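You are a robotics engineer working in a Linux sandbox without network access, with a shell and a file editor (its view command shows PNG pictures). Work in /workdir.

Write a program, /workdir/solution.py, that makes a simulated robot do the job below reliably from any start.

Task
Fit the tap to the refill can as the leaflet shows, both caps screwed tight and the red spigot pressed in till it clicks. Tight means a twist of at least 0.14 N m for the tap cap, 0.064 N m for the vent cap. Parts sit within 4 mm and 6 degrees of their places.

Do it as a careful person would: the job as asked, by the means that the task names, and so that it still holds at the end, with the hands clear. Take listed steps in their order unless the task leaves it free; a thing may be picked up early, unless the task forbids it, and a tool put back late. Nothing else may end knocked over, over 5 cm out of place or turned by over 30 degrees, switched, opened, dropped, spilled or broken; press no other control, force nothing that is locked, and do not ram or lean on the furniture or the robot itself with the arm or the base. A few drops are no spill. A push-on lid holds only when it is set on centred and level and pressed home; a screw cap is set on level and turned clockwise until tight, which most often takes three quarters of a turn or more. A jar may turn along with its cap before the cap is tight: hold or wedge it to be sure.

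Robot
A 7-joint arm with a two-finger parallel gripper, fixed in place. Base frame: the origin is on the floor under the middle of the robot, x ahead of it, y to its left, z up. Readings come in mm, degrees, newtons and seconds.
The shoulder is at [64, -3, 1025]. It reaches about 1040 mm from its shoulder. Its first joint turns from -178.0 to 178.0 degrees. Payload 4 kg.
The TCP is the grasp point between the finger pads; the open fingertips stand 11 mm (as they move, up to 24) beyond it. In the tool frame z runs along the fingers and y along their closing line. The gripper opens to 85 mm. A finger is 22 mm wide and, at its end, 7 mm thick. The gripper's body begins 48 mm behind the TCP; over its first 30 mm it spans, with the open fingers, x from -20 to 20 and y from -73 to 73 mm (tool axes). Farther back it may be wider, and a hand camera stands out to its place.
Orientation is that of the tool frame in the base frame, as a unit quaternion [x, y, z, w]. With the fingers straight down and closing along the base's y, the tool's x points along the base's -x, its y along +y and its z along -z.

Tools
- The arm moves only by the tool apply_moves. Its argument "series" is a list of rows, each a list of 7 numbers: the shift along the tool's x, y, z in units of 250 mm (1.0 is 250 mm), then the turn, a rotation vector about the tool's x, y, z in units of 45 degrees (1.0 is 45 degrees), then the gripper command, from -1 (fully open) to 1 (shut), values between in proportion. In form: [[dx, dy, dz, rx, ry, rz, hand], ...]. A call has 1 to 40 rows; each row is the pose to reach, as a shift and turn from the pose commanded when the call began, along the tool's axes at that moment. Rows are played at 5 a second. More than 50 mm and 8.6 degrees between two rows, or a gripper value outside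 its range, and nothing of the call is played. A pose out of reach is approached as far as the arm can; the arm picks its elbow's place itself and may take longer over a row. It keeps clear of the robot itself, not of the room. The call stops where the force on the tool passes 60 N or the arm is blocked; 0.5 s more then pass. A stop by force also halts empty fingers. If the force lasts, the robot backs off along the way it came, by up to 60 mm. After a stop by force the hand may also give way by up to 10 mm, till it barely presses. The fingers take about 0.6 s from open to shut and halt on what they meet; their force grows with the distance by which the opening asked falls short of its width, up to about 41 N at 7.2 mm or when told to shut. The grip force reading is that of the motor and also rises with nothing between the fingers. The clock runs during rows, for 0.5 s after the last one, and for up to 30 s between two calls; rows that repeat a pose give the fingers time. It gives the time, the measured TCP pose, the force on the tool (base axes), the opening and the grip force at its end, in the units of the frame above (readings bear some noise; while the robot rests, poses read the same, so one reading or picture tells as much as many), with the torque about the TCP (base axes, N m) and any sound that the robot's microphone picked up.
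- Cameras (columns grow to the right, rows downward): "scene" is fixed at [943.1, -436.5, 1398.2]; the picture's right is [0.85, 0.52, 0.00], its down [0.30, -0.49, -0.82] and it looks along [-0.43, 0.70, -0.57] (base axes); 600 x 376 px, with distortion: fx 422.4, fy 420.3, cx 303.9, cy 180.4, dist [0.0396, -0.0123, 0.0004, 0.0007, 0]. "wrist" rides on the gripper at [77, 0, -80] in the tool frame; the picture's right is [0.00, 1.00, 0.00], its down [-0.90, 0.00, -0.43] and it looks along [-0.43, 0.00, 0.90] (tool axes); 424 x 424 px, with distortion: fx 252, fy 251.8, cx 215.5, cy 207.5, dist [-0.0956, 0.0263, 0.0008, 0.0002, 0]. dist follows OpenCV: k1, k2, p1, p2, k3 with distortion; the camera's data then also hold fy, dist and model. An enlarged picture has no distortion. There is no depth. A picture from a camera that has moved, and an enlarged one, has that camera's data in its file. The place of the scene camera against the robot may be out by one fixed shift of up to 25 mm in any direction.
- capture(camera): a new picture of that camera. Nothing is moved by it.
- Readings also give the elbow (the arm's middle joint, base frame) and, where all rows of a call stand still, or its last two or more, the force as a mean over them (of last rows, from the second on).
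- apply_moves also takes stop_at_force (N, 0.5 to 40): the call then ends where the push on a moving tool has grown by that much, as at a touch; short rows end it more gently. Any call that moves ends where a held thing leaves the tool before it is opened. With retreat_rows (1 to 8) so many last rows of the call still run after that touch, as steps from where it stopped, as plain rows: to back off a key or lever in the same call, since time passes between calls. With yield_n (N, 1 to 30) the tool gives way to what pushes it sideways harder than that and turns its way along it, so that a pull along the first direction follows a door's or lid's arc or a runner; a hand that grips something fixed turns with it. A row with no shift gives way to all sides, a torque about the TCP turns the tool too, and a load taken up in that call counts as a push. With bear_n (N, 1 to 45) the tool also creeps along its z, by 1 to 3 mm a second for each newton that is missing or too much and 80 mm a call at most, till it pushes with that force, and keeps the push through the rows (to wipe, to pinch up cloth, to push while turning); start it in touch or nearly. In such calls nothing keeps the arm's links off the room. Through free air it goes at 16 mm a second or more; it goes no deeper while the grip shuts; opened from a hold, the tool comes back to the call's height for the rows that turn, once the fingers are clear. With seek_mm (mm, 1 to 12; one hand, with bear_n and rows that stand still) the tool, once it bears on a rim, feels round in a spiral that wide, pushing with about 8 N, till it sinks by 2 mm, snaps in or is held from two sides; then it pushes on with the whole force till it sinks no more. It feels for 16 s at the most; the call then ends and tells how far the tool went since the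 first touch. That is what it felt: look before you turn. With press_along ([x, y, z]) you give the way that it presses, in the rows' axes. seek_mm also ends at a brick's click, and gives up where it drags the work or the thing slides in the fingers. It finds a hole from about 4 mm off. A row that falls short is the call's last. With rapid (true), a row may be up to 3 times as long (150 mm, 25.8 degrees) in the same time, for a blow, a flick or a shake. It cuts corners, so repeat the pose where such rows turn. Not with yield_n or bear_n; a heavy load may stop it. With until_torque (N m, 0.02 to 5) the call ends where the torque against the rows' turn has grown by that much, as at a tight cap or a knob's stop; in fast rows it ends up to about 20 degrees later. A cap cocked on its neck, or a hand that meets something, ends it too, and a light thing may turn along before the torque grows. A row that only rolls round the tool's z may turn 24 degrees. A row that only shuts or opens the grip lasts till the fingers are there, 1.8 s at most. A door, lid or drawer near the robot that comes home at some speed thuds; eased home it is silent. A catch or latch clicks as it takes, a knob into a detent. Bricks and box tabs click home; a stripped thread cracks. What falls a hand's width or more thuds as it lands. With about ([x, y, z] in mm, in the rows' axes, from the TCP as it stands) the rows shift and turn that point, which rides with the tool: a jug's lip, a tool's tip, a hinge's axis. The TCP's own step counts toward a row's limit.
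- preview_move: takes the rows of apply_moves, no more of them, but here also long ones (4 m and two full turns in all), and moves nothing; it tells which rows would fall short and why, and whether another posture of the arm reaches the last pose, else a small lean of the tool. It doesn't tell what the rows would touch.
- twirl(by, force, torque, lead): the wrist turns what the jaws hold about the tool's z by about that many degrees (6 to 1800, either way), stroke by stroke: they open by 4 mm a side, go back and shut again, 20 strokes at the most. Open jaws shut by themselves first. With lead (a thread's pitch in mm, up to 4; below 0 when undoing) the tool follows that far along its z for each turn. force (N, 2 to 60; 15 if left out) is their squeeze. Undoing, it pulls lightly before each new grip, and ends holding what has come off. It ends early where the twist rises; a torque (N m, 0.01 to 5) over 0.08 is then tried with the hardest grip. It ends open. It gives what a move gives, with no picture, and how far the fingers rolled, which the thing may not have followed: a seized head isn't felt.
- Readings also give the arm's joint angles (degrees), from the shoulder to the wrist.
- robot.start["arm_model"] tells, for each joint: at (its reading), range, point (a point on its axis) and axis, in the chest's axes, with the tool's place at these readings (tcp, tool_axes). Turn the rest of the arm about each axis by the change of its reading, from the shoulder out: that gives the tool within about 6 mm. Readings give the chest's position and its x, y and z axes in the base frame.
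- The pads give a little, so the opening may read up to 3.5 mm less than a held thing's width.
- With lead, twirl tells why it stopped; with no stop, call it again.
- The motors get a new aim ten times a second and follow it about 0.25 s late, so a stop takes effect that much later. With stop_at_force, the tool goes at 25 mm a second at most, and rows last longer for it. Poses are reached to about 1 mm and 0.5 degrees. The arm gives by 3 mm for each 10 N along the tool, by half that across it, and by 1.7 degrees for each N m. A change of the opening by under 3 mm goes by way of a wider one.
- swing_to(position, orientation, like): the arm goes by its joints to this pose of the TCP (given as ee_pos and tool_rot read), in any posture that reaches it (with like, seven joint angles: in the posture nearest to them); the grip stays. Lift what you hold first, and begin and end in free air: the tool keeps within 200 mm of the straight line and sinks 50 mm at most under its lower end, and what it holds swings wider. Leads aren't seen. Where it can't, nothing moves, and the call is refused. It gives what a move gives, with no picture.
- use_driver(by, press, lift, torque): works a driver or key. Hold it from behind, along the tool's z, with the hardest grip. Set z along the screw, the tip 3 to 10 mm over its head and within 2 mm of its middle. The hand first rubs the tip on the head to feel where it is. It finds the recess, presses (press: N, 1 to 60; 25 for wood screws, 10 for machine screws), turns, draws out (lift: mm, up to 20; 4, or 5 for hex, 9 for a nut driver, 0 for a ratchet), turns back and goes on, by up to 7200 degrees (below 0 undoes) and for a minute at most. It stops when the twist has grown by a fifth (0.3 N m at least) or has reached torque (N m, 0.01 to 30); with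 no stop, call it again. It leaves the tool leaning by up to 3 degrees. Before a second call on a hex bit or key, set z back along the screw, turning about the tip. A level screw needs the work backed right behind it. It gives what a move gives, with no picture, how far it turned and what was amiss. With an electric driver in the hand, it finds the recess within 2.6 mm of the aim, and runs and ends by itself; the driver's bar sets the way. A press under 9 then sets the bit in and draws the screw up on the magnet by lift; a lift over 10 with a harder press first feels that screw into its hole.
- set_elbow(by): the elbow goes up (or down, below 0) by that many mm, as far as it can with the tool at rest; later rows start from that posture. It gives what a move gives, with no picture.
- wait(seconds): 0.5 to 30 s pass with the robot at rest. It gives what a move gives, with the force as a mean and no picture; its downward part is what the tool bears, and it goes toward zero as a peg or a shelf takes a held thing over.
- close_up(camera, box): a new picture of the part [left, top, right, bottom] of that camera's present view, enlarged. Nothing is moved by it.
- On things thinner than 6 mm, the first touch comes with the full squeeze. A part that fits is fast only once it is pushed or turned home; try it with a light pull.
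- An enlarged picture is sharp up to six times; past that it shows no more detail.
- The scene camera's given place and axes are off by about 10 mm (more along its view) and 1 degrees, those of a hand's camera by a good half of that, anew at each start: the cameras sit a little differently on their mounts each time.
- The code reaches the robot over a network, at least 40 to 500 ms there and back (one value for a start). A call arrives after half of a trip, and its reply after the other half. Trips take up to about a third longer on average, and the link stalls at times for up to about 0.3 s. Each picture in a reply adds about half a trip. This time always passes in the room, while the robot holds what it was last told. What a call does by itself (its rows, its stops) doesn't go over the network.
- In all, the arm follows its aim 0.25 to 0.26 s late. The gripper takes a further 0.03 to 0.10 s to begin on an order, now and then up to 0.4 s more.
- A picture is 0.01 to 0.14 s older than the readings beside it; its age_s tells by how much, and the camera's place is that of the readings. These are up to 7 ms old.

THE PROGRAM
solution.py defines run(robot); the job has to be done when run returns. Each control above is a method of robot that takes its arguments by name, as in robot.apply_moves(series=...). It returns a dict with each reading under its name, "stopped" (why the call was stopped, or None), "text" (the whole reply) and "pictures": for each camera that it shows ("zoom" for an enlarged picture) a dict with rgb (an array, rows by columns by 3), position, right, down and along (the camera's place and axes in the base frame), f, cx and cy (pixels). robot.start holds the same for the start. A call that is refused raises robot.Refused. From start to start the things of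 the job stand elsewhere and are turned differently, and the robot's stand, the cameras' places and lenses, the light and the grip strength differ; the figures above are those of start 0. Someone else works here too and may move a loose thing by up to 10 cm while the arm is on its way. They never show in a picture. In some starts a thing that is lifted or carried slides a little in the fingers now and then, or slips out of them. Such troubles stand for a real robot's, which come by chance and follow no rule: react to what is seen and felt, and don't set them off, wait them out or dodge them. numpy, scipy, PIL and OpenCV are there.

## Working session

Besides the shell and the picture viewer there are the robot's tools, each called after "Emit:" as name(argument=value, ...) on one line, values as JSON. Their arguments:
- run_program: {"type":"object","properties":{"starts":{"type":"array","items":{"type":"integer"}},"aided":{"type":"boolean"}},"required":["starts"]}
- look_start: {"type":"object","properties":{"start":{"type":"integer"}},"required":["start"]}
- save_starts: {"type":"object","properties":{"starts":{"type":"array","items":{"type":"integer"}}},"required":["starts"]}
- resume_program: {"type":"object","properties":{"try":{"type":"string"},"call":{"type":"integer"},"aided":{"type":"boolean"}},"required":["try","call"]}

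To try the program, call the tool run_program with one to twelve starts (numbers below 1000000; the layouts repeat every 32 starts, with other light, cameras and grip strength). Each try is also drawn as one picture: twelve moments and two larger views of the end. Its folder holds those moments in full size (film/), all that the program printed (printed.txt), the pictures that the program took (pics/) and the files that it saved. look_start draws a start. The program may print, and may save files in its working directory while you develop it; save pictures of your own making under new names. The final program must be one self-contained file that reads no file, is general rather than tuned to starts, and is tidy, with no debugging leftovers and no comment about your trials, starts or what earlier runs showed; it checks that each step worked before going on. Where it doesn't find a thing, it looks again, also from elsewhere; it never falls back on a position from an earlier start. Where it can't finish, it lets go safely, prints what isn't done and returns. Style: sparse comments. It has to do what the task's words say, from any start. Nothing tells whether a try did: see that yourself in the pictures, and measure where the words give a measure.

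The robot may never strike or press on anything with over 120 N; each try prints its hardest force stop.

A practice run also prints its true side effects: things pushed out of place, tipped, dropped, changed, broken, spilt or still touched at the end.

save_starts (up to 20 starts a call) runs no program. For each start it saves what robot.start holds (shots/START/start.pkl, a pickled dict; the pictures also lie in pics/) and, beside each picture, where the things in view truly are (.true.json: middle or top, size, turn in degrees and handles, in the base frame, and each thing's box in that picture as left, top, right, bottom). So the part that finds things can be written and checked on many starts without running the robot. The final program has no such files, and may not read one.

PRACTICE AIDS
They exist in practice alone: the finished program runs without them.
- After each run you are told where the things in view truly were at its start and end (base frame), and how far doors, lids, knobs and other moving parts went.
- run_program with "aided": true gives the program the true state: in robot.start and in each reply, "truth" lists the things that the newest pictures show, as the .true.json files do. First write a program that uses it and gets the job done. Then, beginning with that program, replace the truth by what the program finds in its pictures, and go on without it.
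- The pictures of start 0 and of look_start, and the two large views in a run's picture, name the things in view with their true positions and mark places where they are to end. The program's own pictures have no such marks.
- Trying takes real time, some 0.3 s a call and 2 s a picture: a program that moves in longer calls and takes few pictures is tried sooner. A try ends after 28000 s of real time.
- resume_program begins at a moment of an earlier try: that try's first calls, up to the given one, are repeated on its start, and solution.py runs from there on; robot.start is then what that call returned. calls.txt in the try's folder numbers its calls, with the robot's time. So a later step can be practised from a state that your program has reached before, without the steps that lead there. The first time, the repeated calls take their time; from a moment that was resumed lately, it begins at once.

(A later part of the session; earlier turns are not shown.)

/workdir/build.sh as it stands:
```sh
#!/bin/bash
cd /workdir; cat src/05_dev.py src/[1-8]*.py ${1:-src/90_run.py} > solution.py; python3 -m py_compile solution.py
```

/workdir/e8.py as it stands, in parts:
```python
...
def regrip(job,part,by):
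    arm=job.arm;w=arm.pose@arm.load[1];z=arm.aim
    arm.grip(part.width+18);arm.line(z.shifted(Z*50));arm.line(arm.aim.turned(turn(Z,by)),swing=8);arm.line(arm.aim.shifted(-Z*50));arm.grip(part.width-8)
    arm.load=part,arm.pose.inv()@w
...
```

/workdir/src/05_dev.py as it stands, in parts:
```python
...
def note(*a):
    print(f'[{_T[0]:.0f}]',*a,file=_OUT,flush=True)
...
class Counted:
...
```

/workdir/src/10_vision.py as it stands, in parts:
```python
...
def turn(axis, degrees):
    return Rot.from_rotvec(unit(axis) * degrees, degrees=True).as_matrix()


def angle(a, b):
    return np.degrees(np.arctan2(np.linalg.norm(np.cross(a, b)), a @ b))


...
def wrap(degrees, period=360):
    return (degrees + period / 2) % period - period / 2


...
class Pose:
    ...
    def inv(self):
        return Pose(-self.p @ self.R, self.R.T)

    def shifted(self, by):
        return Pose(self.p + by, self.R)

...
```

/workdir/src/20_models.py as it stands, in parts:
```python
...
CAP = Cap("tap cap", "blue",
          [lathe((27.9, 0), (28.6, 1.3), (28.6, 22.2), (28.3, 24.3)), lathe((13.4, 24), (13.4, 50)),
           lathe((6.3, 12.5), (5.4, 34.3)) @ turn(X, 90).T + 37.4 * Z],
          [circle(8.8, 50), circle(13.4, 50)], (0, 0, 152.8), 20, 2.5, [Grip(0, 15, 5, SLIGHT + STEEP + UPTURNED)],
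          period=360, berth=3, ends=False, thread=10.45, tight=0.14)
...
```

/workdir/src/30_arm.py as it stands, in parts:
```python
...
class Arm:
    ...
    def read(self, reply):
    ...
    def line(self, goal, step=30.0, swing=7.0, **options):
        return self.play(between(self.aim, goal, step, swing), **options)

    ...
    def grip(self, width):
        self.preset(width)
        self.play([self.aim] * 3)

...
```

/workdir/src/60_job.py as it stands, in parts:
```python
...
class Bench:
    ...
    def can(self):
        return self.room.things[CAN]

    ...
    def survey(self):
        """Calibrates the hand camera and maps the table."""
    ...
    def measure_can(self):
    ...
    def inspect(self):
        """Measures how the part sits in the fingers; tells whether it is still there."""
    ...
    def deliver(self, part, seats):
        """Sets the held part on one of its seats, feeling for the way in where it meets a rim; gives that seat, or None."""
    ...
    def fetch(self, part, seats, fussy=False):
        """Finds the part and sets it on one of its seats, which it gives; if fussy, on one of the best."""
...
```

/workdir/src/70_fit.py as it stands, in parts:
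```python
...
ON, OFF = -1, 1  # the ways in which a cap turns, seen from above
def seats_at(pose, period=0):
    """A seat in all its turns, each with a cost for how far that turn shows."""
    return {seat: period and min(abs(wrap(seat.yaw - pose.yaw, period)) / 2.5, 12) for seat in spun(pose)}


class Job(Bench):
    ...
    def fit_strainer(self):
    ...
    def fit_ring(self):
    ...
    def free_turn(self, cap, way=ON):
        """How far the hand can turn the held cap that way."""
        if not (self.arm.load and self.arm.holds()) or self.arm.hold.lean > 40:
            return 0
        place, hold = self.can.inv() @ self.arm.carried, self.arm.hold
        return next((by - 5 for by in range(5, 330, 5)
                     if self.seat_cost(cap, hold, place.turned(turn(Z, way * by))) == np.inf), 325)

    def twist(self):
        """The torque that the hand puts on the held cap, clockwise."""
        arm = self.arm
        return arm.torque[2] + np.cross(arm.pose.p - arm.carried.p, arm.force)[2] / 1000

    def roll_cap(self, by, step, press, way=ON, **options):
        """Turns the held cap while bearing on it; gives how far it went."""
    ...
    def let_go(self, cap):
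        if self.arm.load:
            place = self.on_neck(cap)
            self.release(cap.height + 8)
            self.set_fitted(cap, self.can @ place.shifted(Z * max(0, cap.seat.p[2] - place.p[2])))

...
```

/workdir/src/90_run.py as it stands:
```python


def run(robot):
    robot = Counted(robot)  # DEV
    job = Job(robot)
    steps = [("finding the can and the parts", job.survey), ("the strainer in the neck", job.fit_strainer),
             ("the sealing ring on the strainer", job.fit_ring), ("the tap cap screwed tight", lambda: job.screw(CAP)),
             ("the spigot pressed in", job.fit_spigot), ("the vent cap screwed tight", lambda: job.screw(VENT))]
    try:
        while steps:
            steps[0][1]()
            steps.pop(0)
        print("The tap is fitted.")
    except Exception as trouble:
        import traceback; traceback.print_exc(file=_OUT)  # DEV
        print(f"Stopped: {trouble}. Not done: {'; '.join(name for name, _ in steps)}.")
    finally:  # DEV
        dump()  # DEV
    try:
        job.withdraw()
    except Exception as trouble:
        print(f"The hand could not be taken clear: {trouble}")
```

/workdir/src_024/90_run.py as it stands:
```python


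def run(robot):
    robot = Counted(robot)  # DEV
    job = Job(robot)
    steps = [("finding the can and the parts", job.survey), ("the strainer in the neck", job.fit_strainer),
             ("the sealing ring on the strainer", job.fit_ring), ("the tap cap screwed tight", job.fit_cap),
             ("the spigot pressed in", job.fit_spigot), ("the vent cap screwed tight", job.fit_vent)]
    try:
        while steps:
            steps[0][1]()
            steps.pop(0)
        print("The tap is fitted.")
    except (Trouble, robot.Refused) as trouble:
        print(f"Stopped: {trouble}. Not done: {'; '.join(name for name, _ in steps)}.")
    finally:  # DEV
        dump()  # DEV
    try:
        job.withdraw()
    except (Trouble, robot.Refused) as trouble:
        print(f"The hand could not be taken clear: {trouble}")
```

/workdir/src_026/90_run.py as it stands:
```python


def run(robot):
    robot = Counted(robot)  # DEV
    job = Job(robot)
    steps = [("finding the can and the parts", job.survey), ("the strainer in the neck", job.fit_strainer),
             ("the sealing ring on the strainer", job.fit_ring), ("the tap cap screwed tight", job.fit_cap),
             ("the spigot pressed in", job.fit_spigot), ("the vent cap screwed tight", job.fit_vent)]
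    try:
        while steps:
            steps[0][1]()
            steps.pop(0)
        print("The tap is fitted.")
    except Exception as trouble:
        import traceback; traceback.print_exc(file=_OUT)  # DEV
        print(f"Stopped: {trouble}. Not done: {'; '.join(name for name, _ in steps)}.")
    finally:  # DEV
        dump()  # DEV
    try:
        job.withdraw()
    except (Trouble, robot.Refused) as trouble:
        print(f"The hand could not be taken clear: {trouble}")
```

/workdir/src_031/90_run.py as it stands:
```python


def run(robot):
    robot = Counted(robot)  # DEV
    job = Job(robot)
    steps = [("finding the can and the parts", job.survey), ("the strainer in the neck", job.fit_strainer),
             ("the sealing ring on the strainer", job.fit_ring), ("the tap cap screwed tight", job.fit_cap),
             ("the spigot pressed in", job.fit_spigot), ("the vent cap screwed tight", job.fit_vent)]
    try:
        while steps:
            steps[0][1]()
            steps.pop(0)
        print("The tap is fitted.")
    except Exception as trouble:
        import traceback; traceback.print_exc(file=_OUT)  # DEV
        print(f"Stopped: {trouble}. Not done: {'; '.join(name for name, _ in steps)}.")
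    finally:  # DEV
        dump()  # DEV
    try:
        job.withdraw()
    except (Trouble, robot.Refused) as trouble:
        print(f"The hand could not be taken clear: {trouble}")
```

```bash
cd /workdir; cat > t57.py <<'EOF'
import glob,re,numpy as np
rows=[]
for d in sorted(glob.glob('runs/0[234]*_start*')):
    if int(d[5:8])<24 or int(d[5:8])>45: continue
    try: L=open(d+'/notes.txt').read().split('\n')
    except: continue
    i0=[i for i,l in enumerate(L) if 'pick tap cap' in l]
    i1=[i for i,l in enumerate(L) if 'examine tap cap' in l]
    if not i0 or not i1: continue
    seg=L[i0[-1]:i1[-1]+1]
    k=[i for i,l in enumerate(seg) if 'lowered' in l]
    if not k: continue
    g=[l for l in seg if 'gripped' in l][0].split()[3]
    seg=seg[k[-1]:]
    R=[re.search(r'rolled (-?\d+) of (\d+) \[(.*?)\] yaw (-?\d+) T (\S+) \[(.*?)\] (\S+)',l) for l in seg];R=[r for r in R if r]
    if not R: continue
    y0=(int(R[0][4])+int(R[0][1])+180)%360-180
    ex=re.search(r'\[([^\]]*)\] tilt \S+ yaw (\S+)',seg[-1][6:])
    ring=[re.search(r'\[([^\]]*)\] tilt (\S+)',l[6:]) for l in L if 'examine sealing' in l][-1]
    rz=float(ring[1].split()[2])
    rows.append((round(720+y0-float(ex[2])),d[5:].replace('start',''),'y0',y0,'end',ex[2],'dz %.2f'%(float(ex[1].split()[2])-rz),'w',R[-1][7],'T',' '.join(r[5] for r in R if r[2]=='3')[:48]))
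for r in sorted(rows): print(*r)
EOF
python3 t57.py
```

```text
730 028_43 y0 35 end 24.6 dz -16.65 w 55.5 T 0.52 0.92
731 032_104 y0 21 end 10.2 dz -16.53 w 56.7 T 0.26 0.07 0.01 0.22 0.56 0.44
734 032_67 y0 36 end 21.5 dz -16.08 w 55.0 T 0.01 0.03 -0.09 0.0 0.34 0.75
734 043_54 y0 34 end 19.8 dz -15.98 w 55.6 T 0.42 0.42
735 029_76 y0 35 end 19.8 dz -16.28 w 56.3 T 0.55 0.47
736 036_99 y0 28 end 12.2 dz -16.18 w 55.2 T 0.23 0.44 0.83
739 040_21 y0 33 end 14.0 dz -16.24 w 54.2 T -0.01 0.32 0.31 0.24 -0.07 0.05 0.56 0.78
741 027_38 y0 37 end 15.9 dz -16.26 w 54.7 T 0.53 0.73
742 028_46 y0 34 end 11.6 dz -16.42 w 54.4 T 0.45 0.65
743 025_3 y0 27 end 3.9 dz -14.85 w 55.9 T 0.79
747 027_33 y0 35 end 7.8 dz -15.87 w 56.4 T 0.23 0.26 0.36 0.35
747 033_79 y0 27 end 0.2 dz -16.13 w 54.3 T 0.2 0.18 0.63
749 026_15 y0 30 end 0.9 dz -16.37 w 55.0 T -0.12 0.01 0.09 0.19 0.36 0.7
750 024_5 y0 33 end 2.7 dz -14.91 w 54.1 T 0.59
750 029_71 y0 36 end 5.8 dz -15.99 w 54.7 T 0.48 0.3 0.19 0.23 0.08 0.64
750 029_77 y0 36 end 5.7 dz -15.69 w 55.7 T 0.32 0.39 0.4
750 032_79 y0 35 end 4.8 dz -15.81 w 56.6 T 0.46 0.56
750 038_140 y0 63 end 33.1 dz -16.99 w 55.0 T 0.12 0.13 0.23 0.14 0.2 0.14 0.11 -0.03 0.33 0.1
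750 040_19 y0 32 end 2.1 dz -16.28 w 55.4 T 0.56
750 045_104 y0 32 end 1.7 dz -16.56 w 56.9 T 0.38 0.41
750 045_97 y0 32 end 2.1 dz -16.54 w 54.7 T 0.66
751 024_1 y0 30 end -1.1 dz -16.33 w 54.8 T 0.65
751 024_2 y0 30 end -0.7 dz -15.57 w 56.5 T 0.46 0.5
751 029_73 y0 40 end 9.0 dz -15.95 w 54.4 T 0.6
751 029_75 y0 37 end 5.7 dz -16.59 w 54.5 T 0.61
751 036_108 y0 26 end -4.9 dz -16.62 w 54.3 T 0.65
751 040_17 y0 31 end -0.0 dz -16.51 w 55.5 T 0.37 0.74
751 043_27 y0 24 end -7.1 dz -16.71 w 55.5 T 0.63
751 043_55 y0 32 end 0.7 dz -16.72 w 56.1 T 0.42 0.59
751 043_56 y0 33 end 1.7 dz -15.96 w 56.6 T 0.18 0.56
751 044_18 y0 33 end 2.3 dz -16.01 w 54.5 T 0.46 0.31 0.43 0.57 0.09 0.25 0.3 0.44 0.53
751 045_106 y0 32 end 0.6 dz -16.48 w 56.0 T 0.63
751 045_54 y0 33 end 2.1 dz -15.52 w 54.2 T 0.47 0.51
751 045_96 y0 31 end 0.3 dz -16.55 w 54.5 T 0.21 0.58
752 024_0 y0 30 end -2.2 dz -15.73 w 56.5 T 0.55 0.45
752 025_2 y0 30 end -2.0 dz -15.61 w 55.8 T 0.65
752 026_36 y0 29 end -2.5 dz -15.99 w 55.1 T 0.4 0.55
752 026_40 y0 31 end -0.7 dz -16.24 w 56.6 T 0.49 0.62
752 028_34 y0 29 end -3.3 dz -15.39 w 54.8 T 0.34 0.5 0.85
752 029_70 y0 36 end 4.3 dz -16.79 w 54.6 T 0.41 0.54
752 032_68 y0 36 end 4.0 dz -16.55 w 54.2 T 0.17 0.25 0.84
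752 033_65 y0 27 end -4.6 dz -16.34 w 55.3 T 0.42 0.53
752 033_66 y0 27 end -4.7 dz -16.13 w 55.8 T 0.22 0.61
752 033_72 y0 31 end -1.2 dz -16.49 w 56.9 T 0.39 0.31 0.12 0.13 0.34 0.32 0.18 0.15 0.18 0.3
752 034_105 y0 34 end 2.3 dz -17.06 w 55.2 T 0.53 0.64
752 036_100 y0 28 end -3.6 dz -16.95 w 56.8 T 0.58
752 036_97 y0 27 end -5.0 dz -15.76 w 54.2 T 0.41 0.66
752 037_106 y0 34 end 1.7 dz -16.63 w 55.2 T 0.54 0.54
752 037_109 y0 32 end 0.1 dz -16.45 w 54.4 T 0.34 0.34 0.49 1.04
752 037_111 y0 33 end 1.1 dz -15.92 w 54.3 T 0.17 0.08 -0.03 -0.01 0.39 0.62
752 037_136 y0 33 end 0.8 dz -16.92 w 56.7 T 0.24 0.13 0.53 0.66
752 038_129 y0 35 end 3.2 dz -16.31 w 56.0 T 0.67
752 038_133 y0 32 end 0.1 dz -16.40 w 54.3 T 0.27 0.61
752 038_139 y0 32 end 0.1 dz -16.20 w 55.2 T 0.55 0.59
752 039_129 y0 33 end 1.2 dz -16.46 w 55.2 T 0.65
752 039_133 y0 32 end 0.5 dz -16.32 w 54.4 T 0.46 0.47
752 039_139 y0 32 end -0.1 dz -15.71 w 55.5 T 0.37 0.53
752 040_16 y0 33 end 1.0 dz -16.70 w 54.1 T 0.4 0.36
752 040_20 y0 32 end -0.3 dz -16.16 w 55.9 T 0.31 0.32 0.78
752 043_58 y0 31 end -0.5 dz -16.95 w 54.6 T 0.54 0.64
752 045_71 y0 32 end -0.1 dz -16.41 w 56.6 T 0.57
753 025_8 y0 -120 end -153.2 dz -15.91 w 54.5 T 0.03 0.03 0.2 0.55 0.62
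753 034_110 y0 28 end -4.8 dz -16.39 w 54.5 T 0.33 0.74
753 034_98 y0 28 end -4.8 dz -16.54 w 56.1 T 0.23 0.4 0.51
753 036_101 y0 27 end -6.0 dz -16.25 w 54.8 T 0.34 0.54 0.89
754 024_4 y0 35 end 1.3 dz -15.91 w 56.9 T 0.43 0.62
754 026_7 y0 47 end 13.0 dz -16.05 w 54.3 T 0.4 0.34 0.36 0.31 0.14 0.11 -0.07 0.46 0.45
754 037_134 y0 36 end 1.9 dz -16.22 w 56.8 T 0.22 0.65
755 028_45 y0 35 end 0.4 dz -16.50 w 54.3 T 0.54 0.64
755 043_57 y0 35 end 0.1 dz -16.32 w 55.5 T 0.31 0.61
756 039_130 y0 32 end -3.6 dz -16.83 w 55.2 T 0.73
756 039_131 y0 32 end -3.8 dz -16.10 w 55.1 T 0.58
758 026_13 y0 30 end -7.5 dz -16.18 w 55.3 T 0.76
760 025_14 y0 29 end -10.6 dz -16.02 w 55.6 T 0.54 0.65
760 026_6 y0 29 end -10.8 dz -16.69 w 54.6 T 0.35 0.57
760 036_107 y0 28 end -11.5 dz -16.77 w 54.2 T 0.47 0.62
766 033_64 y0 26 end -20.5 dz -16.69 w 55.9 T 0.14 0.25 0.31 0.61
766 034_96 y0 31 end -15.1 dz -16.60 w 55.1 T 0.14 0.14 0.27 0.26 0.28 0.19 0.27 0.24 0.09 0.5
767 025_10 y0 30 end -16.6 dz -16.25 w 55.8 T 0.15 0.18 0.23 0.36 0.39
768 027_44 y0 35 end -12.5 dz -16.16 w 55.0 T 0.17 0.22 0.33 0.57
768 037_135 y0 43 end -4.5 dz -16.29 w 54.3 T 0.21 0.2 0.11 0.17 0.07 0.23 0.37 0.45
768 040_18 y0 33 end -15.4 dz -16.89 w 54.7 T 0.15 0.2 0.22 0.38 0.45
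769 034_103 y0 27 end -21.7 dz -16.55 w 54.3 T 0.13 0.09 -0.08 -0.13 0.27 0.35 0.51
769 038_132 y0 33 end -15.7 dz -16.91 w 56.0 T 0.2 0.22 0.31 0.52 0.64
788 032_64 y0 36 end -31.9 dz -15.60 w 54.3 T 0.49 0.57
```

```bash
cd /workdir; for r in 046_start18 047_start18 047_start96 047_start97; do echo == $r; grep -E "SET|regrip lean|CYCLE|lowered|in hand|rolled [0-9]+ of ([0-9][0-9]+)" runs/$r/notes.txt | awk '/SET/{f=1} f{print} !f{a=b;b=c;c=$0} /SET/&&!g{print a;print b;print c;g=1}' | cut -c1-110; done
```

```text
== 046_start18
[279] SET 33.2
[264]   in hand [-0.21  0.02 -0.2 ] [ -0.18   1.   -15.97] 0.99 0.8 0.71 55.0
[269]   in hand [ 0.06 -0.03 -0.05] [ 0.   -0.04 -0.69] 0.93 0.78 0.71 55.0
[278]   lowered [ 0.23 -0.08 -0.18] 0.2 [0.  0.4 0.7] False
[284]   rolled 85 of 85 [  0.09  -0.11 161.96] yaw -52 T 0.01 [-1.1 -2.8  8. ] 55.0 J [  54.5 -134.4] 
[298]   regrip lean 0 [ 0.    0.   -0.86] -15.7 1.0 0.85
[329]   regrip lean 0 [ 0.    0.   -0.62] 0.1 1.0 0.88
[352]   rolled 245 of 245 [ -0.19  -0.33 157.99] yaw 48 T -0.0 [-2.1 -1.8  7.3] 55.4 J [  51.3 -137.2] 
[369]   regrip lean 0 [ 0.    0.   -0.12] -1.0 1.0 0.86
[393]   rolled 295 of 295 [  0.23  -0.14 153.38] yaw 112 T -0.02 [ 1.7 -1.6  7.5] 54.4 J [  53.2 -137.4] 
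[406]   regrip lean 0 [0.   0.   0.57] 0.2 1.0 0.82
[418]   rolled 67 of 67 [  0.19   0.33 152.75] yaw 45 T -0.02 [1.7 0.1 7.6] 55.7 J [19.2 27. ] 
[430]   regrip lean 0 [0.  0.  0.4] -0.3 1.0 0.85
[548] CYCLE end 3.9 z 152.92
[558]   regrip lean 0 [ 0.    0.   -0.41] 0.6 0.98 0.85
[567]   rolled 36 of 36 [ -0.07  -0.13 152.91] yaw 40 T -0.05 [-1.7 -3.6 17.1] 55.8 J [ 29.7 -71.1] 
[581]   rolled 240 of 240 [  0.14   0.03 156.51] yaw -80 T -0.01 [-0.6  0.4  2.3] 55.8 J [-25.5 145.7] 
[598]   regrip lean 0 [ 0.    0.   -0.47] 0.8 0.97 0.82
[623]   rolled 305 of 305 [  0.14   0.04 160.43] yaw -134 T 0.01 [ 0.2 -0.4  2.3] 56.9 J [-34.1 142.3] 
[635]   regrip lean 0 [0.   0.   0.59] -1.0 0.98 0.69
[657]   rolled 201 of 201 [  0.7   -0.07 162.82] yaw 66 T -0.03 [0.  1.3 2.5] 54.9 J [-37.  109.1] 
[658]   in hand [ 0.03  0.47 -0.04] [ 0.44 -0.96 -1.42] 0.98 0.81 0.93 54.9
[665]   in hand [-1.57  0.06 -4.19] [-0.06  0.83 -6.35] 0.95 0.92 0.95 54.0
[669]   in hand [ 0.13  0.04 -0.19] [-0.04 -0.23 -0.03] 0.92 0.87 0.95 54.0
[675]   lowered [ 0.34  0.57 -1.32] 0.3 [ 0.9 -1.5 -1.5] False
[676] SET 32.6
[690]   rolled 240 of 240 [ -0.24   0.   158.43] yaw 153 T 0.03 [-3.4 -3.8  7.7] 54.0 J [  22.6 -147.5] 
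[707]   regrip lean 0 [0.   0.   0.73] -1.3 1.0 0.86
[731]   rolled 285 of 285 [  0.29  -0.26 155.06] yaw -133 T 0.05 [-2.4 -2.4  8. ] 55.4 J [  26.8 -147.4] 
[747]   regrip lean 0 [0.   0.   0.32] -1.5 1.0 0.86
[765]   rolled 167 of 167 [ -0.22   0.09 152.98] yaw 58 T 0.05 [ 1.5 -1.3  6.8] 56.6 J [  0.5 -15. ] 
[777]   regrip lean 0 [0.  0.  0.4] 0.5 1.0 0.85
[879] CYCLE end 31.9 z 153.18
[886]   regrip lean 0 [ 0.    0.   -0.57] 0.4 0.95 0.82
[896]   rolled 36 of 36 [ -0.23  -0.21 153.12] yaw 68 T -0.11 [-3.3 -7.7 18.2] 55.4 J [  7.6 -53.6] 
[908]   rolled 215 of 215 [  0.51   0.1  156.22] yaw -77 T -0.04 [-2.  -5.   2.7] 55.4 J [-37.9 143.5] 
[925]   regrip lean 0 [ 0.   0.  -0.2] 0.6 1.0 0.82
[952]   rolled 310 of 310 [ -0.21  -0.23 160.22] yaw -127 T -0.0 [0.8 0.9 3.8] 56.8 J [-47.2 137.7] 
[965]   regrip lean 0 [0.   0.   0.56] -0.4 0.98 0.68
[987]   rolled 222 of 222 [  0.48  -0.12 163.29] yaw 95 T 0.01 [0.6 0.2 2.7] 55.5 J [-47.9 132. ] 
[989]   in hand [0.04 0.3  0.46] [ 0.19  0.32 -1.23] 0.97 0.86 0.94 55.5
[996]   in hand [-0.07  0.    0.12] [ 0.02 -0.07 -0.43] 0.97 0.96 0.93 55.5
[1001]   lowered [-0.17  0.02 -0.64] 0.2 [0.5 1.5 0.6] False
[1002] SET 33.0
[1016]   rolled 245 of 245 [  0.21  -0.19 159.11] yaw 148 T 0.04 [-2.1 -3.9  6.7] 55.2 J [  16.8 -150.2] 
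[1032]   regrip lean 0 [ 0.   0.  -0.1] 0.8 1.0 0.86
[1056]   rolled 275 of 275 [ -0.02  -0.31 155.11] yaw -126 T -0.01 [-1.3 -4.8  7.6] 55.6 J [  23.3 -146.2] 
[1075]   regrip lean 0 [0.  0.  0.2] -0.9 0.99 0.86
[1092]   rolled 172 of 172 [  0.07   0.62 152.81] yaw 61 T -0.05 [-1.2 -3.3  7.7] 54.5 J [  7.9 -29.4] 
[1107]   regrip lean 0 [ 0.  0. -0.] 1.9 0.98 0.85
[1242] CYCLE end -15.9 z 152.47
== 047_start18
[264] SET 31.8
[234]   in hand [-0.23 -0.02  0.4 ] [ 0.05  0.14 -7.85] 0.88 0.83 0.71 54.9
[239]   in hand [ 0.23 -0.02 -0.39] [ 0.   -0.28  0.44] 0.91 0.87 0.7 54.9
[245]   lowered [0.09 0.76 2.86] 0.2 [ 0.2 -1.   1.2] False
[268]   rolled 95 of 95 [  2.71   0.98 161.71] yaw -63 T 0.05 [1.3 0.7 8.7] 54.5 J [  44.4 -140.8] 
[285]   regrip lean 0 [0.   0.   0.07] -5.4 1.0 0.84
[302]   rolled 250 of 250 [  0.     0.16 158.08] yaw 42 T -0.01 [-0.5  0.9  8.6] 54.3 J [  48.  -139.3] 
[319]   regrip lean 0 [0.   0.   0.34] -0.1 1.0 0.86
[337]   rolled 295 of 295 [ -0.21  -0.23 154.03] yaw 107 T 0.03 [-1.1  0.8  8.7] 55.0 J [  46.6 -139.7] 
[353]   regrip lean 0 [0.   0.   0.33] 1.6 0.99 0.82
[364]   rolled 44 of 44 [  0.25   0.17 153.67] yaw 64 T -0.0 [-0.8 -2.3  7.1] 55.9 J [11.7 41.6] 
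[375]   regrip lean 0 [ 0.    0.   -0.14] -0.2 1.0 0.86
[504]   regrip lean 0 [0.   0.   0.31] -0.7 1.0 0.91
== 047_start96
[248] SET 32.4
[224]   in hand [-0.6   0.83  0.08] [ 0.08  0.54 -0.1 ] 1.0 0.82 0.96 56.4
[238]   in hand [0.1  0.02 0.19] [ 0.13 -1.38 -0.05] 1.0 0.85 0.94 56.4
[242]   lowered [0.77 0.69 8.11] 1.6 [ 0.3 -0.2  0.5] False
[250]   rolled 20 of 20 [  0.11  -0.7  161.75] yaw 12 T 0.0 [-2.8 -2.2  7.8] 56.0 J [  35.9 -133.9] 
[264]   regrip lean 0 [0. 0. 0.] 2.1 0.75 0.88
[284]   rolled 270 of 270 [  0.3   -0.29 158.05] yaw 105 T 0.04 [-1.3 -1.   7.8] 55.6 J [  39.  -140.8] 
[301]   regrip lean 0 [ 0.    0.   -0.14] -0.8 0.93 0.89
[321]   rolled 290 of 290 [  0.01  -0.19 153.91] yaw 174 T 0.02 [-1.4 -1.8  8. ] 54.5 J [  47.8 -137.8] 
[335]   regrip lean 0 [0.   0.   0.23] -4.5 0.64 0.85
[349]   rolled 104 of 104 [  0.05   0.57 152.64] yaw 65 T 0.03 [-5.3 -4.2  7. ] 54.6 J [22.9  0.9] 
[360]   regrip lean 0 [ 0.   0.  -0.4] 0.8 0.83 0.87
[532]   regrip lean 0 [ 0.    0.   -0.24] 25.9 0.97 0.87
== 047_start97
[213] SET 33.5
[192]   in hand [ 0.08 -0.08  0.39] [-0.18 -0.28  0.47] 1.0 0.92 0.94 55.4
[207]   in hand [-0.33  0.03 -0.07] [-0.02  1.05 -1.24] 0.97 0.79 0.61 55.4
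[212]   lowered [-0.54 -0.15 -0.67] 1.1 [0.3 0.9 0.7] False
[218]   rolled 125 of 125 [ -0.07   0.16 161.17] yaw -91 T 0.0 [-0.8 -0.2  7.1] 54.8 J [  48.2 -134.6] 
[235]   regrip lean 0 [0.  0.  0.4] -1.4 0.96 0.9
[252]   rolled 300 of 300 [ -0.31  -0.33 157.27] yaw -33 T -0.02 [-1.4 -5.1  7.8] 56.0 J [  50.1 -135.1] 
[268]   regrip lean 0 [ 0.    0.   -0.24] 1.1 0.99 0.87
[284]   rolled 259 of 259 [ -0.29  -0.63 153.33] yaw 69 T 0.01 [0.  1.  7.4] 55.7 J [  44.8 -122.1] 
[300]   regrip lean 0 [0.   0.   0.31] -1.4 0.99 0.88
[400]   regrip lean 0 [0.   0.   0.23] -13.4 1.0 0.88
[431]   regrip lean 0 [ 0.    0.   -0.18] -0.5 1.0 0.88
```

```bash
cd /workdir
cat > e25.py <<'EOF'

def cyaw(job): return (job.can.inv()@job.arm.carried).yaw
def truth(job):
    t={x['name']:x for x in job.robot.capture(camera='wrist')['truth']}
    if 'tap cap' not in t or 'refill can' not in t: t.update({x['name']:x for x in job.robot.capture(camera='scene')['truth']})
    c=t['tap cap'];return wrap(c['yaw']-t['refill can']['yaw']),c['centre'][2]-900
def spin(job,total,way,press):
    arm=job.arm;turned=0
    while turned<total-3:
        if job.free_turn(CAP,way)<10: assert job.regrip(CAP,way)
        by=min(job.free_turn(CAP,way),total-turned,60 if turned<40 else 400)
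        turned+=job.roll_cap(by,4 if turned<40 else 14,press,way)
def fine(job,way,n,limit,look):
    arm=job.arm;out=[];z0=None
    for k in range(n):
        if job.free_turn(CAP,way)<5: break
        job.roll_cap(3,3,10,way);T=[job.twist()];s=''
        if look and (k%2==0 or T[0]>0.3):
            y,z=truth(job);s='(%d,%d)'%(y,z)
        out.append('%d:%.2f%s'%(round(cyaw(job)),T[0],s))
        if T[0]>limit: break
    note('FINE',way,' '.join(out),'truth',truth(job),'w',arm.width,arm.reply['gripper_force'])

def run(robot):
    robot = Counted(robot)
    job = Job(robot);arm=job.arm
    try:
        job.survey()
        bare=min(abs(robot.start['ee_pos'][0]-x) for x in (140.4,210.6))<0.5
        if not bare: job.fit_strainer();job.fit_ring()
        cap=CAP
        seats = seats_at(cap.seat @ Pose(Z * cap.thread, turn(Z, cap.turn)), cap.period)
        job.measure_can();job.fetch(cap,seats,fussy=True)
        n=2 if bare else 1
        for k in range(n):
            arm.grip(0)
            note('SET',round(cyaw(job),1),truth(job),'bare',bare)
            spin(job,648,ON,8)
            assert job.regrip(cap)
            fine(job,ON,52,0.5,True);fine(job,OFF,11,9,False)
            if k<n-1: 
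                spin(job,750,OFF,2)
                if job.free_turn(cap)<90: job.regrip(cap)
                assert arm.line(arm.aim.shifted(Z * cap.lift), step=4, stop_at_force=8)
                assert job.inspect() and job.deliver(cap,seats)
    except Exception:
        import traceback; traceback.print_exc(file=_OUT)
    job.let_go(CAP)
EOF
./build.sh e25.py
```

```text
(no output)
```

Emit:
run_program(starts=[9,18,101,139], aided=true)

```text
start 9: the program ran to its end; ended at 477 s after 306 calls; force stops 0; side effects: none; picture: runs/048_start9/film.png
truly, at the start (base frame, mm): refill can middle [392.0, 498.0, 823.0], turned -32.0 degrees; strainer cup middle [712.0, 146.0, 761.0], turned 73.0 degrees; sealing ring middle [532.0, 238.0, 764.0], turned -45.0 degrees; tap cap middle [529.0, 389.0, 765.0], turned -64.0 degrees; tap spigot middle [636.0, 334.0, 771.0], turned 4.0 degrees; vent cap middle [493.0, 186.0, 748.0], turned -129.0 degrees
truly, at the end (base frame, mm): refill can middle [389.0, 497.0, 823.0], turned -32.0 degrees; strainer cup middle [712.0, 146.0, 761.0], turned 73.0 degrees; sealing ring middle [532.0, 238.0, 764.0], turned -45.0 degrees; tap cap middle [336.0, 529.0, 919.0], turned 31.0 degrees; tap spigot middle [636.0, 334.0, 771.0], turned 4.0 degrees; vent cap middle [493.0, 186.0, 748.0], turned -129.0 degrees; soap paste tub middle [126.0, 805.0, 750.0], turned -45.0 degrees; sample flask middle [63.0, 736.0, 750.0], turned -48.0 degrees; tap leaflet middle [724.0, 453.0, 873.0], turned -48.0 degrees; soap bar middle [-4.0, 675.0, 751.0], turned -41.0 degrees

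start 18: the program ran to its end; ended at 548 s after 333 calls; force stops 0; side effects: none; picture: runs/048_start18/film.png
truly, at the start (base frame, mm): refill can middle [300.0, 508.0, 823.0], turned -97.0 degrees; strainer cup middle [613.0, 64.0, 761.0], turned 116.0 degrees; sealing ring middle [469.0, 205.0, 764.0], turned -49.0 degrees; tap cap middle [374.0, 341.0, 765.0], turned 93.0 degrees; tap spigot middle [563.0, 309.0, 771.0], turned 165.0 degrees; vent cap middle [709.0, 156.0, 748.0], turned -90.0 degrees
truly, at the end (base frame, mm): refill can middle [298.0, 511.0, 823.0], turned -101.0 degrees; strainer cup middle [613.0, 64.0, 761.0], turned 116.0 degrees; sealing ring middle [469.0, 205.0, 764.0], turned -49.0 degrees; tap cap middle [308.0, 572.0, 919.0], turned -41.0 degrees; tap spigot middle [563.0, 309.0, 771.0], turned 165.0 degrees; vent cap middle [709.0, 156.0, 748.0], turned -90.0 degrees; soap paste tub middle [91.0, 769.0, 750.0], turned -45.0 degrees; sample flask middle [27.0, 700.0, 750.0], turned -48.0 degrees

start 101: the program ran to its end; ended at 418 s after 280 calls; force stops 0; side effects: none; picture: runs/048_start101/film.png
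truly, at the start (base frame, mm): refill can middle [455.0, 333.0, 823.0], turned -3.0 degrees; strainer cup middle [743.0, -71.0, 761.0], turned -134.0 degrees; sealing ring middle [623.0, 55.0, 764.0], turned -45.0 degrees; tap cap middle [839.0, 50.0, 769.0], turned 62.0 degrees; tap spigot middle [641.0, 206.0, 761.0], turned -179.0 degrees; vent cap middle [578.0, 241.0, 748.0], turned -1.0 degrees
truly, at the end (base frame, mm): refill can middle [454.0, 330.0, 823.0], turned -5.0 degrees; tap cap middle [391.0, 333.0, 918.0], turned 26.0 degrees; tap spigot middle [641.0, 206.0, 761.0], turned -179.0 degrees; vent cap middle [578.0, 241.0, 748.0], turned -1.0 degrees; sample flask middle [169.0, 559.0, 750.0], turned -48.0 degrees; soap bar middle [103.0, 499.0, 751.0], turned -41.0 degrees; soap paste tub middle [232.0, 628.0, 750.0], turned -45.0 degrees

start 139: the program ran to its end; ended at 409 s after 261 calls; force stops 0; side effects: none; picture: runs/048_start139/film.png
truly, at the start (base frame, mm): refill can middle [409.0, 548.0, 823.0], turned 31.0 degrees; strainer cup middle [559.0, 404.0, 761.0], turned -31.0 degrees; sealing ring middle [603.0, 238.0, 764.0], turned -45.0 degrees; tap cap middle [830.0, 201.0, 765.0], turned 132.0 degrees; tap spigot middle [710.0, 99.0, 761.0], turned 68.0 degrees; vent cap middle [778.0, 316.0, 752.0], turned -42.0 degrees
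truly, at the end (base frame, mm): refill can middle [410.0, 547.0, 823.0], turned 27.0 degrees; tap cap middle [355.0, 516.0, 918.0], turned 58.0 degrees; tap spigot middle [710.0, 99.0, 761.0], turned 68.0 degrees; vent cap middle [778.0, 316.0, 752.0], turned -42.0 degrees; sample flask middle [133.0, 736.0, 750.0], turned -48.0 degrees; soap bar middle [67.0, 675.0, 751.0], turned -41.0 degrees; soap paste tub middle [197.0, 805.0, 750.0], turned -45.0 degrees
```

```bash
cd /workdir; for s in 9 18 101 139; do echo == $s; grep -E "SET|FINE|Error|examine|lowered" runs/048_start$s/notes.txt | cut -c1-900; done
```

```text
== 9
[103]   lowered [-0.03  0.25 -0.31] 0.3 [ 0.2  0.  -0.3] False
[104] SET 32.4 (29.0, 28.0) bare True
[213] FINE -1 99:0.02(98,19) 95:0.04 92:0.02(92,19) 89:0.04 86:0.01(86,19) 83:0.05 81:0.03(80,19) 77:0.03 74:0.05(74,19) 72:-0.01 68:-0.01(68,19) 65:0.04 62:0.04(62,19) 59:0.01 56:-0.00(56,19) 53:0.06 50:0.12(50,19) 47:0.12 45:0.17(44,18) 42:0.25 39:0.13(38,18) 36:0.29 33:0.16(32,18) 30:0.58(29,18) truth (29.0, 18.0) w 56.9 33.9
[224] FINE 1 32:-0.24 35:-0.25 38:-0.21 41:-0.20 44:-0.16 47:-0.14 50:-0.15 53:-0.07 56:-0.08 59:-0.05 62:-0.01 truth (61.0, 19.0) w 56.6 33.6
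[324]   lowered [-0.81 -0.26 -0.53] 0.2 [ 0.9  0.2 -0.9] False
[326] SET 32.8 (32.0, 28.0) bare True
[461] FINE -1 101:-0.01(101,19) 98:0.02 95:0.01(95,19) 92:0.06 89:-0.03(89,19) 86:0.04 83:0.03(83,19) 80:0.02 77:-0.04(77,19) 74:0.02 71:0.03(71,19) 68:0.04 65:0.02(65,19) 62:0.04 59:0.05(59,19) 56:0.04 53:0.10(53,19) 50:0.03 48:0.14(47,18) 44:0.10 42:0.17(41,18) 38:0.24 36:0.24(35,18) 32:0.24 31:0.77(32,18) truth (32.0, 18.0) w 57.0 34.1
[472] FINE 1 32:-0.28 34:-0.27 37:-0.28 40:-0.22 43:-0.14 46:-0.16 49:-0.10 53:-0.13 56:-0.06 59:-0.02 62:0.02 truth (63.0, 19.0) w 57.0 33.7
== 18
[110]   lowered [-0.01  0.16 -1.34] 0.3 [-0.6  1.   0.6] False
[111] SET 32.6 (40.0, 28.0) bare True
[258] FINE -1 109:-0.01(108,19) 106:0.04 103:0.02(102,19) 100:0.02 97:0.04(96,19) 94:0.02 91:0.04(89,19) 88:-0.03 85:-0.01(83,19) 82:0.03 79:0.03(77,19) 76:0.02 73:0.03(71,19) 70:0.06 67:0.06(65,19) 64:0.10 61:0.10(59,19) 58:0.17 55:0.18(53,18) 52:0.12 49:0.18(46,18) 46:0.23 43:0.22(41,18) 41:0.57(40,18) truth (40.0, 18.0) w 55.2 42.4
[272] FINE 1 42:-0.21 45:-0.26 48:-0.29 51:-0.21 54:-0.20 57:-0.18 61:-0.15 63:-0.12 67:-0.04 69:-0.02 73:-0.05 truth (70.0, 19.0) w 54.8 39.7
[382]   lowered [-0.09 -0.31 -0.16] 0.2 [-0.2 -0.4  0.2] False
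[383] SET 32.0 (32.0, 28.0) bare True
[529] FINE -1 103:0.03(102,19) 100:0.03 97:0.01(96,19) 94:0.02 91:0.02(90,19) 88:0.02 85:0.02(84,19) 82:0.01 79:0.04(78,19) 76:0.01 73:0.03(71,19) 70:0.05 67:0.02(65,19) 64:-0.00 61:0.05(59,19) 58:0.10 55:0.09(53,19) 52:0.12 49:0.16(47,18) 46:0.18 43:0.19(41,18) 40:0.21 37:0.25(36,18) 34:0.28 32:0.58(32,18) truth (32.0, 18.0) w 55.0 43.3
[543] FINE 1 33:-0.22 36:-0.24 40:-0.28 42:-0.25 45:-0.23 48:-0.17 52:-0.16 54:-0.12 58:-0.09 61:-0.05 64:-0.04 truth (60.0, 19.0) w 54.2 40.5
== 101
[93]   lowered [ 0.24 -0.79  1.07] 0.4 [ 0.  -1.1  0. ] False
[105] examine strainer [ -1.58  -0.09 131.05] tilt 0.1 yaw -1.5 0.95 0.93
[126] examine strainer [  0.74  -0.07 130.9 ] tilt 0.4 yaw -1.6 0.98 0.93
[162]   lowered [0.08 0.92 2.54] 0.1 [1.  0.6 0.6] False
[174] examine sealing ring [  1.33   0.74 170.56] tilt 5.1 yaw -11.4 0.96 0.94
[204] examine sealing ring [  0.28  -0.1  168.81] tilt 0.9 yaw -15.2 0.99 0.94
[262]   lowered [ 0.35  0.15 -0.24] 0.2 [ 0.1 -0.3 -0.1] False
[263] SET 32.5 (32.0, 28.0) bare False
[403] FINE -1 101:-0.08(101,19) 99:0.03 95:-0.07(95,19) 92:0.05 89:-0.02(89,19) 86:-0.05 83:-0.03(83,19) 80:0.00 77:0.02(77,19) 74:-0.05 71:0.03(71,19) 68:-0.02 65:0.00(65,19) 62:-0.02 59:-0.03(59,19) 56:-0.01 53:0.04(53,19) 50:0.00 47:-0.03(47,18) 44:-0.02 41:-0.01(41,18) 38:0.04 35:-0.03(35,18) 32:-0.03 29:-0.03(29,18) 26:0.04 23:0.00(23,18) 20:0.01 17:-0.01(17,18) 14:-0.03 12:0.04(11,18) 8:-0.01 5:0.08(5,18) 3:0.42(2,18) 0:0.49(1,18) -3:0.75(1,18) truth (1.0, 18.0) w 56.8 43.4
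[414] FINE 1 -2:-0.19 2:0.10 5:0.03 8:-0.00 11:0.02 14:-0.04 17:0.07 20:-0.08 23:-0.02 26:-0.01 29:-0.05 truth (31.0, 18.0) w 56.8 42.8
== 139
[131]   lowered [ 0.72 -1.02  2.32] 0.4 [ 0.5 -0.4  0.2] False
[145] examine strainer [ -0.16   0.09 131.2 ] tilt 0.1 yaw -0.4 1.0 0.93
[180]   lowered [-0.2  -0.25  3.03] 0.1 [-0.6 -0.3  0.2] False
[193] examine sealing ring [ -0.22   0.39 169.05] tilt 0.6 yaw -72.6 1.0 0.95
[249]   lowered [-0.55 -0.13 -0.04] 0.0 [-2.1 -0.8  0.7] False
[250] SET 32.4 (32.0, 28.0) bare False
[393] FINE -1 100:0.03(101,19) 97:-0.02 94:0.01(95,19) 91:0.00 88:0.01(89,19) 85:-0.05 82:0.05(82,19) 79:-0.01 76:0.01(76,19) 73:-0.02 70:-0.01(71,19) 67:0.00 64:0.03(64,19) 61:0.02 58:-0.02(58,19) 55:0.00 52:-0.03(52,19) 49:0.00 46:0.00(46,18) 43:0.01 40:0.01(40,18) 37:0.06 34:0.04(34,18) 31:0.01 28:0.01(28,18) 25:0.04 22:0.01(22,18) 19:-0.01 16:0.00(16,18) 13:0.05 10:0.06(10,18) 7:0.06 4:0.04(4,18) 2:0.45(2,18) -1:0.43(1,18) -4:0.73(0,18) truth (0.0, 18.0) w 56.6 43.8
[404] FINE 1 -3:-0.17 1:-0.20 4:-0.00 7:-0.00 10:0.01 13:0.05 16:-0.06 19:0.03 22:-0.05 25:0.02 28:-0.05 truth (31.0, 18.0) w 56.6 42.8
```

```bash
cd /workdir
awk -F'[][]' '$2>270 && $2<470' runs/046_start56/notes.txt | cut -c1-230 | head -70
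```

```text
[276]   lowered [ 0.05 -0.52  0.01] 0.3 [0.3 0.1 0. ] False
[279] travel 5 31.7 [445.54 412.49 926.91] -23
[281] travel 11 35.1 [378.21 412.57 898.59] -20
[285] travel 21 35.1 [454.46 384.5  924.49] -66
[290]   recognise tap cap [474.51 419.88 764.52] tilt 0.1 yaw -120 sup 0.98 ov 0.91 sh 0.91
[290]   attune [ 0.01 -0.    0.    0.   -0.   -0.06] [0.96, 0.97, 1.0]
[290]   holds 97 0.5
[290] pick tap cap lean 0 w 57 tool lean 0 leeway 1.0 roll -91
[290] travel 6 27.2 [474.43 419.98 823.13] -91
[296]   hover [ 0.24 -0.06  0.  ] 0.97 0.88
[300]   gripped 55.0 37.2 [ 0.01 -0.05 -0.27]
[302]   in hand [-0.78 -0.77  0.28] [-0.26 -0.    0.03] 0.88 0.87 0.93 55.0
[302] carry 11 [(22, 35), (29, 62), (29, 39), (30, 29), (30, 30), (29, 31), (27, 42), (30, 54)]
[315]   in hand [-1.42  0.37  7.2 ] [ 2.1   5.95 -2.95] 1.0 0.83 0.75 54.5
[315]   target [-0.33  0.98  0.  ] 0.53 0.59 0.77
[315] carry 5 [(25, 3), (25, 6), (25, 4), (25, 4), (25, 6)]
[325] !! ['line', 'settle'] stopped in row 2: the arm was blocked; the commanded pose is now the measured one 
[325] put down [454.51 459.85 739.71] 0 tool lean 6
[325] carry 11 [(20, 30), (23, 35), (23, 42), (26, 66), (23, 48), (21, 40), (20, 32)]
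[331] !! ['follow', 'carry'] stopped in row 18: the force on the tool passed its limit at 86 N (the readings are from a 
[331]   in hand [ 0.08 -0.52 -0.04] [-0.19  2.34  0.03] 0.22 0.37 0.58 54.2
[331] travel 5 29.9 [456.04 458.84 796.52] -91
[334] !! ['follow', 'travel'] stopped in row 4: the force on the tool passed its limit at 91 N (the readings are from af 
[334] put down [434.51 419.85 739.71] 0 tool lean 6
[334] carry 11 [(18, 7), (36, 60), (34, 75), (28, 30), (22, 16), (19, 6), (20, 7)]
[336] !! ['follow', 'carry'] stopped in row 4: the force on the tool passed its limit at 88 N (the readings are from af 
[336]   in hand [ 0.05 -0.1  -0.17] [-0.33 -0.09 -0.13] 0.25 0.33 0.6 54.2
[336] travel 10 24.0 [436.15 420.67 796.52] -34
[340] !! ['follow', 'travel'] stopped in row 7: the force on the tool passed its limit at 74 N (the readings are from af 
[340] put down [456.97 458.59 742.8 ] 6 tool lean 0
[340] carry 5 [(12, 5), (12, 5), (12, 5), (12, 6), (12, 6)]
[341] !! ['follow', 'carry'] stopped in row 4: the force on the tool passed its limit at 80 N (the readings are from af 
[341]   in hand [-0.24 -0.43  0.17] [-0.89 -1.32  0.01] 0.28 0.36 0.64 55.2
[341] travel 6 22.1 [455.4  459.25 799.62] -95
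[344] !! ['follow', 'travel'] stopped in row 5: the force on the tool passed its limit at 84 N (the readings are from af 
[344] put down [476.83 381.35 742.8 ] 6 tool lean 0
[344] carry 11 [(14, 7), (27, 26), (23, 16), (31, 53), (31, 66), (20, 21), (18, 12), (16, 7), (18, 8)]
[346] !! ['follow', 'carry'] stopped in row 4: the force on the tool passed its limit at 78 N (the readings are from af 
[346]   in hand [-0.48 -0.18  0.26] [-0.64 -0.12  0.12] 0.28 0.37 0.63 55.2
[346] travel 8 44.8 [475.47 380.33 799.62] -28
[349] !! ['follow', 'travel'] stopped in row 6: the force on the tool passed its limit at 87 N (the readings are from af 
[349] put down [475.77 420.43 732.18] 6 tool lean 0
[349] carry 6 [(13, 5), (32, 50), (13, 6), (13, 5), (13, 5), (13, 6)]
[351] !! ['follow', 'carry'] stopped in row 4: the force on the tool passed its limit at 83 N (the readings are from af 
[351]   in hand [-0.05 -1.04 -0.09] [-0.46 -0.61  0.05] 0.32 0.34 0.61 54.7
[351] travel 7 41.0 [474.2 421.1 789. ] -91
[354] !! ['follow', 'travel'] stopped in row 5: the force on the tool passed its limit at 66 N (the readings are from af 
[358] travel 5 35.5 [ 445.    452.45 1060.64] -64
[360] travel 9 65.3 [ 362.44  501.81 1005.48] -56
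[363] travel 10 65.3 [334.03 434.76 987.47] -134
[366] !! ['follow', 'travel'] stopped in row 9: the arm was blocked (arm near the robot's body); the commanded pose is n 
[366]   recognise tap cap [467.45 444.41 926.03] tilt 0.1 yaw -98 sup 1.0 ov 0.9 sh 0.9
[366] travel 13 100.0 [ 425.36  415.27 1082.76] -103
[372] travel 16 100.0 [ 406.68  463.56 1078.09] -35
[376] travel 11 100.0 [ 451.67  391.41 1081.36] -48
[380]   recognise tap cap [467.59 444.29 925.77] tilt 0.3 yaw -98 sup 0.97 ov 0.89 sh 0.89
[380]   attune [ 0.01 -0.01  0.02 -0.03  0.03 -0.06] [0.99, 1.0, 0.93]
[380]   holds 166 0.2
[380] pick tap cap lean 0 w 57 tool lean 0 leeway 1.0 roll -56
[380] travel 7 28.1 [467.32 444.42 984.39] -56
[387]   hover [-0.31  0.18  0.  ] 0.98 0.86
[392]   gripped 56.7 42.2 [ 0.06  0.96 -0.05]
[396] travel 5 28.1 [ 438.07  446.03 1087.98] -46
[398] travel 11 100.0 [ 347.94  455.01 1038.71] -41
[401] travel 20 100.0 [ 399.23  430.02 1075.14] -129
[407]   recognise tap cap [466.73 441.99 926.18] tilt 0.0 yaw -98 sup 0.99 ov 0.9 sh 0.9
[407]   attune [ 0.   -0.01  0.01 -0.03  0.01  0.01] [1.0, 0.99, 0.97]
[407]   holds 169 0.4
[407] pick tap cap lean 0 w 57 tool lean 0 leeway 1.0 roll -100
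[407] travel 8 27.3 [466.7  441.97 984.8 ] -100
```

```bash
cd /workdir; awk '$1>290 && $1<345' runs/046_start56/trace.txt | cut -c1-220 | head -50
```

```text
290.1 play<follow<travel p [454.8, 384.0, 925.5] yaw 126.9 lean 26.3 F [0.04, -0.09, 0.31] T [-0.02, 0.02, 0.0] w 71.0 0.1 q [50, 32, 28, 96, -50, 54, -53]  
294.3 play<follow<travel p [474.2, 419.4, 824.4] yaw 135.0 lean 0.5 F [0.49, 0.24, -0.14] T [-0.01, 0.02, 0.0] w 71.0 0.0 q [63, 53, 36, 73, -31, 64, -70]  
295.1 play<line<settle p [474.3, 419.4, 824.6] yaw 135.0 lean 0.5 F [-0.06, 0.11, 0.16] T [0.0, 0.03, 0.0] w 71.0 0.0 q [63, 53, 36, 73, -31, 63, -70]  
295.9 play<line<settle p [474.8, 420.3, 822.7] yaw 135.0 lean 0.5 F [0.1, 0.0, 0.4] T [0.0, -0.05, 0.06] w 71.0 0.0 q [63, 53, 36, 73, -31, 64, -70]  
299.0 play<line<pick p [474.3, 421.1, 762.9] yaw 135.0 lean 0.5 F [0.2, -0.2, -0.1] T [-0.01, -0.02, 0.03] w 71.0 0.0 q [62, 58, 33, 75, -33, 57, -68]  
300.4 play<grip<pick p [474.2, 421.1, 764.0] yaw 135.0 lean 0.5 F [0.01, -0.05, -0.27] T [-0.01, 0.05, -0.03] w 55.0 37.2 q [62, 58, 33, 75, -33, 57, -68]  
301.7 play<line<pick p [475.4, 421.4, 782.3] yaw 135.0 lean 0.5 F [0.1, 0.6, 0.4] T [-0.02, 0.0, 0.01] w 55.0 37.6 q [62, 56, 34, 74, -32, 59, -69]  
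311.3 play<follow<carry p [315.5, 620.0, 946.6] yaw -139.7 lean 0.5 F [0.08, -0.34, 1.28] T [-0.06, 0.03, 0.02] w 54.5 33.3 q [72, 57, 16, 33, -14, 91, -23]  
312.1 play<line<settle p [315.4, 620.0, 946.6] yaw -139.8 lean 0.6 F [0.09, -0.13, 1.55] T [0.0, 0.03, 0.01] w 54.5 33.1 q [72, 57, 16, 33, -14, 91, -23]  
312.9 play<line<settle p [314.5, 619.7, 946.7] yaw -139.7 lean 0.5 F [0.8, 0.9, 1.2] T [-0.04, 0.02, 0.01] w 54.5 33.1 q [72, 57, 16, 33, -14, 90, -23]  
313.8 play<line<settle p [313.9, 620.7, 947.8] yaw -139.7 lean 0.5 F [0.0, -0.1, -0.9] T [0.0, 0.0, 0.01] w 54.5 33.0 q [72, 57, 16, 33, -14, 91, -23]  
314.6 play<line<settle p [314.9, 620.2, 947.6] yaw -139.7 lean 0.5 F [0.1, -0.7, -0.3] T [0.01, 0.03, 0.0] w 54.5 32.7 q [72, 57, 16, 32, -14, 91, -23]  
323.8 play<follow<carry p [316.2, 618.6, 931.9] yaw 97.4 lean 4.8 F [0.49, -1.2, -15.85] T [0.34, -0.22, 0.01] w 54.5 32.8 q [77, 56, 37, 43, -34, 85, -135]  
325.3 play<line<settle p [314.3, 618.3, 931.7] yaw 97.7 lean 4.4 F [-0.7, 1.2, -6.6] T [0.22, -0.66, -0.06] w 54.5 32.4 q [78, 56, 37, 43, -34, 85, -136] stopped in row 2: the arm was blocked; the commanded pose is now t
331.0 play<follow<carry p [455.9, 465.3, 906.6] yaw 132.2 lean 6.2 F [-2.5, -0.3, -9.3] T [0.11, -0.4, -0.05] w 54.2 30.8 q [59, 49, 29, 62, -29, 76, -79] stopped in row 18: the force on the tool passed its limit at 86 N
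333.6 play<follow<travel p [456.3, 466.4, 906.6] yaw 132.3 lean 6.0 F [-2.7, 0.4, -8.1] T [-0.48, 0.02, -0.15] w 54.2 26.8 q [59, 49, 28, 61, -28, 76, -80] stopped in row 4: the force on the tool passed its limit at 91 N
336.4 play<follow<carry p [459.0, 468.5, 906.3] yaw 132.2 lean 5.9 F [1.7, 1.4, -6.8] T [-0.11, 0.28, -0.03] w 54.2 28.7 q [58, 49, 27, 60, -27, 76, -80] stopped in row 4: the force on the tool passed its limit at 88 N (
339.6 play<follow<travel p [447.3, 459.8, 905.7] yaw 159.8 lean 3.6 F [-3.3, 0.7, -1.0] T [-0.36, -0.13, -0.01] w 55.4 23.5 q [58, 48, 22, 61, -20, 76, -57] stopped in row 7: the force on the tool passed its limit at 74 
341.2 play<follow<carry p [448.7, 460.4, 905.5] yaw 159.8 lean 3.2 F [-1.3, -0.7, -7.3] T [-0.08, 0.07, 0.07] w 55.2 41.2 q [58, 48, 21, 61, -19, 75, -58] stopped in row 4: the force on the tool passed its limit at 80 N 
344.1 play<follow<travel p [455.5, 465.4, 905.2] yaw 147.8 lean 0.3 F [-1.1, -3.5, -5.2] T [-0.22, -0.28, -0.06] w 55.2 40.9 q [60, 49, 24, 60, -19, 75, -70] stopped in row 5: the force on the tool passed its limit at 84
```

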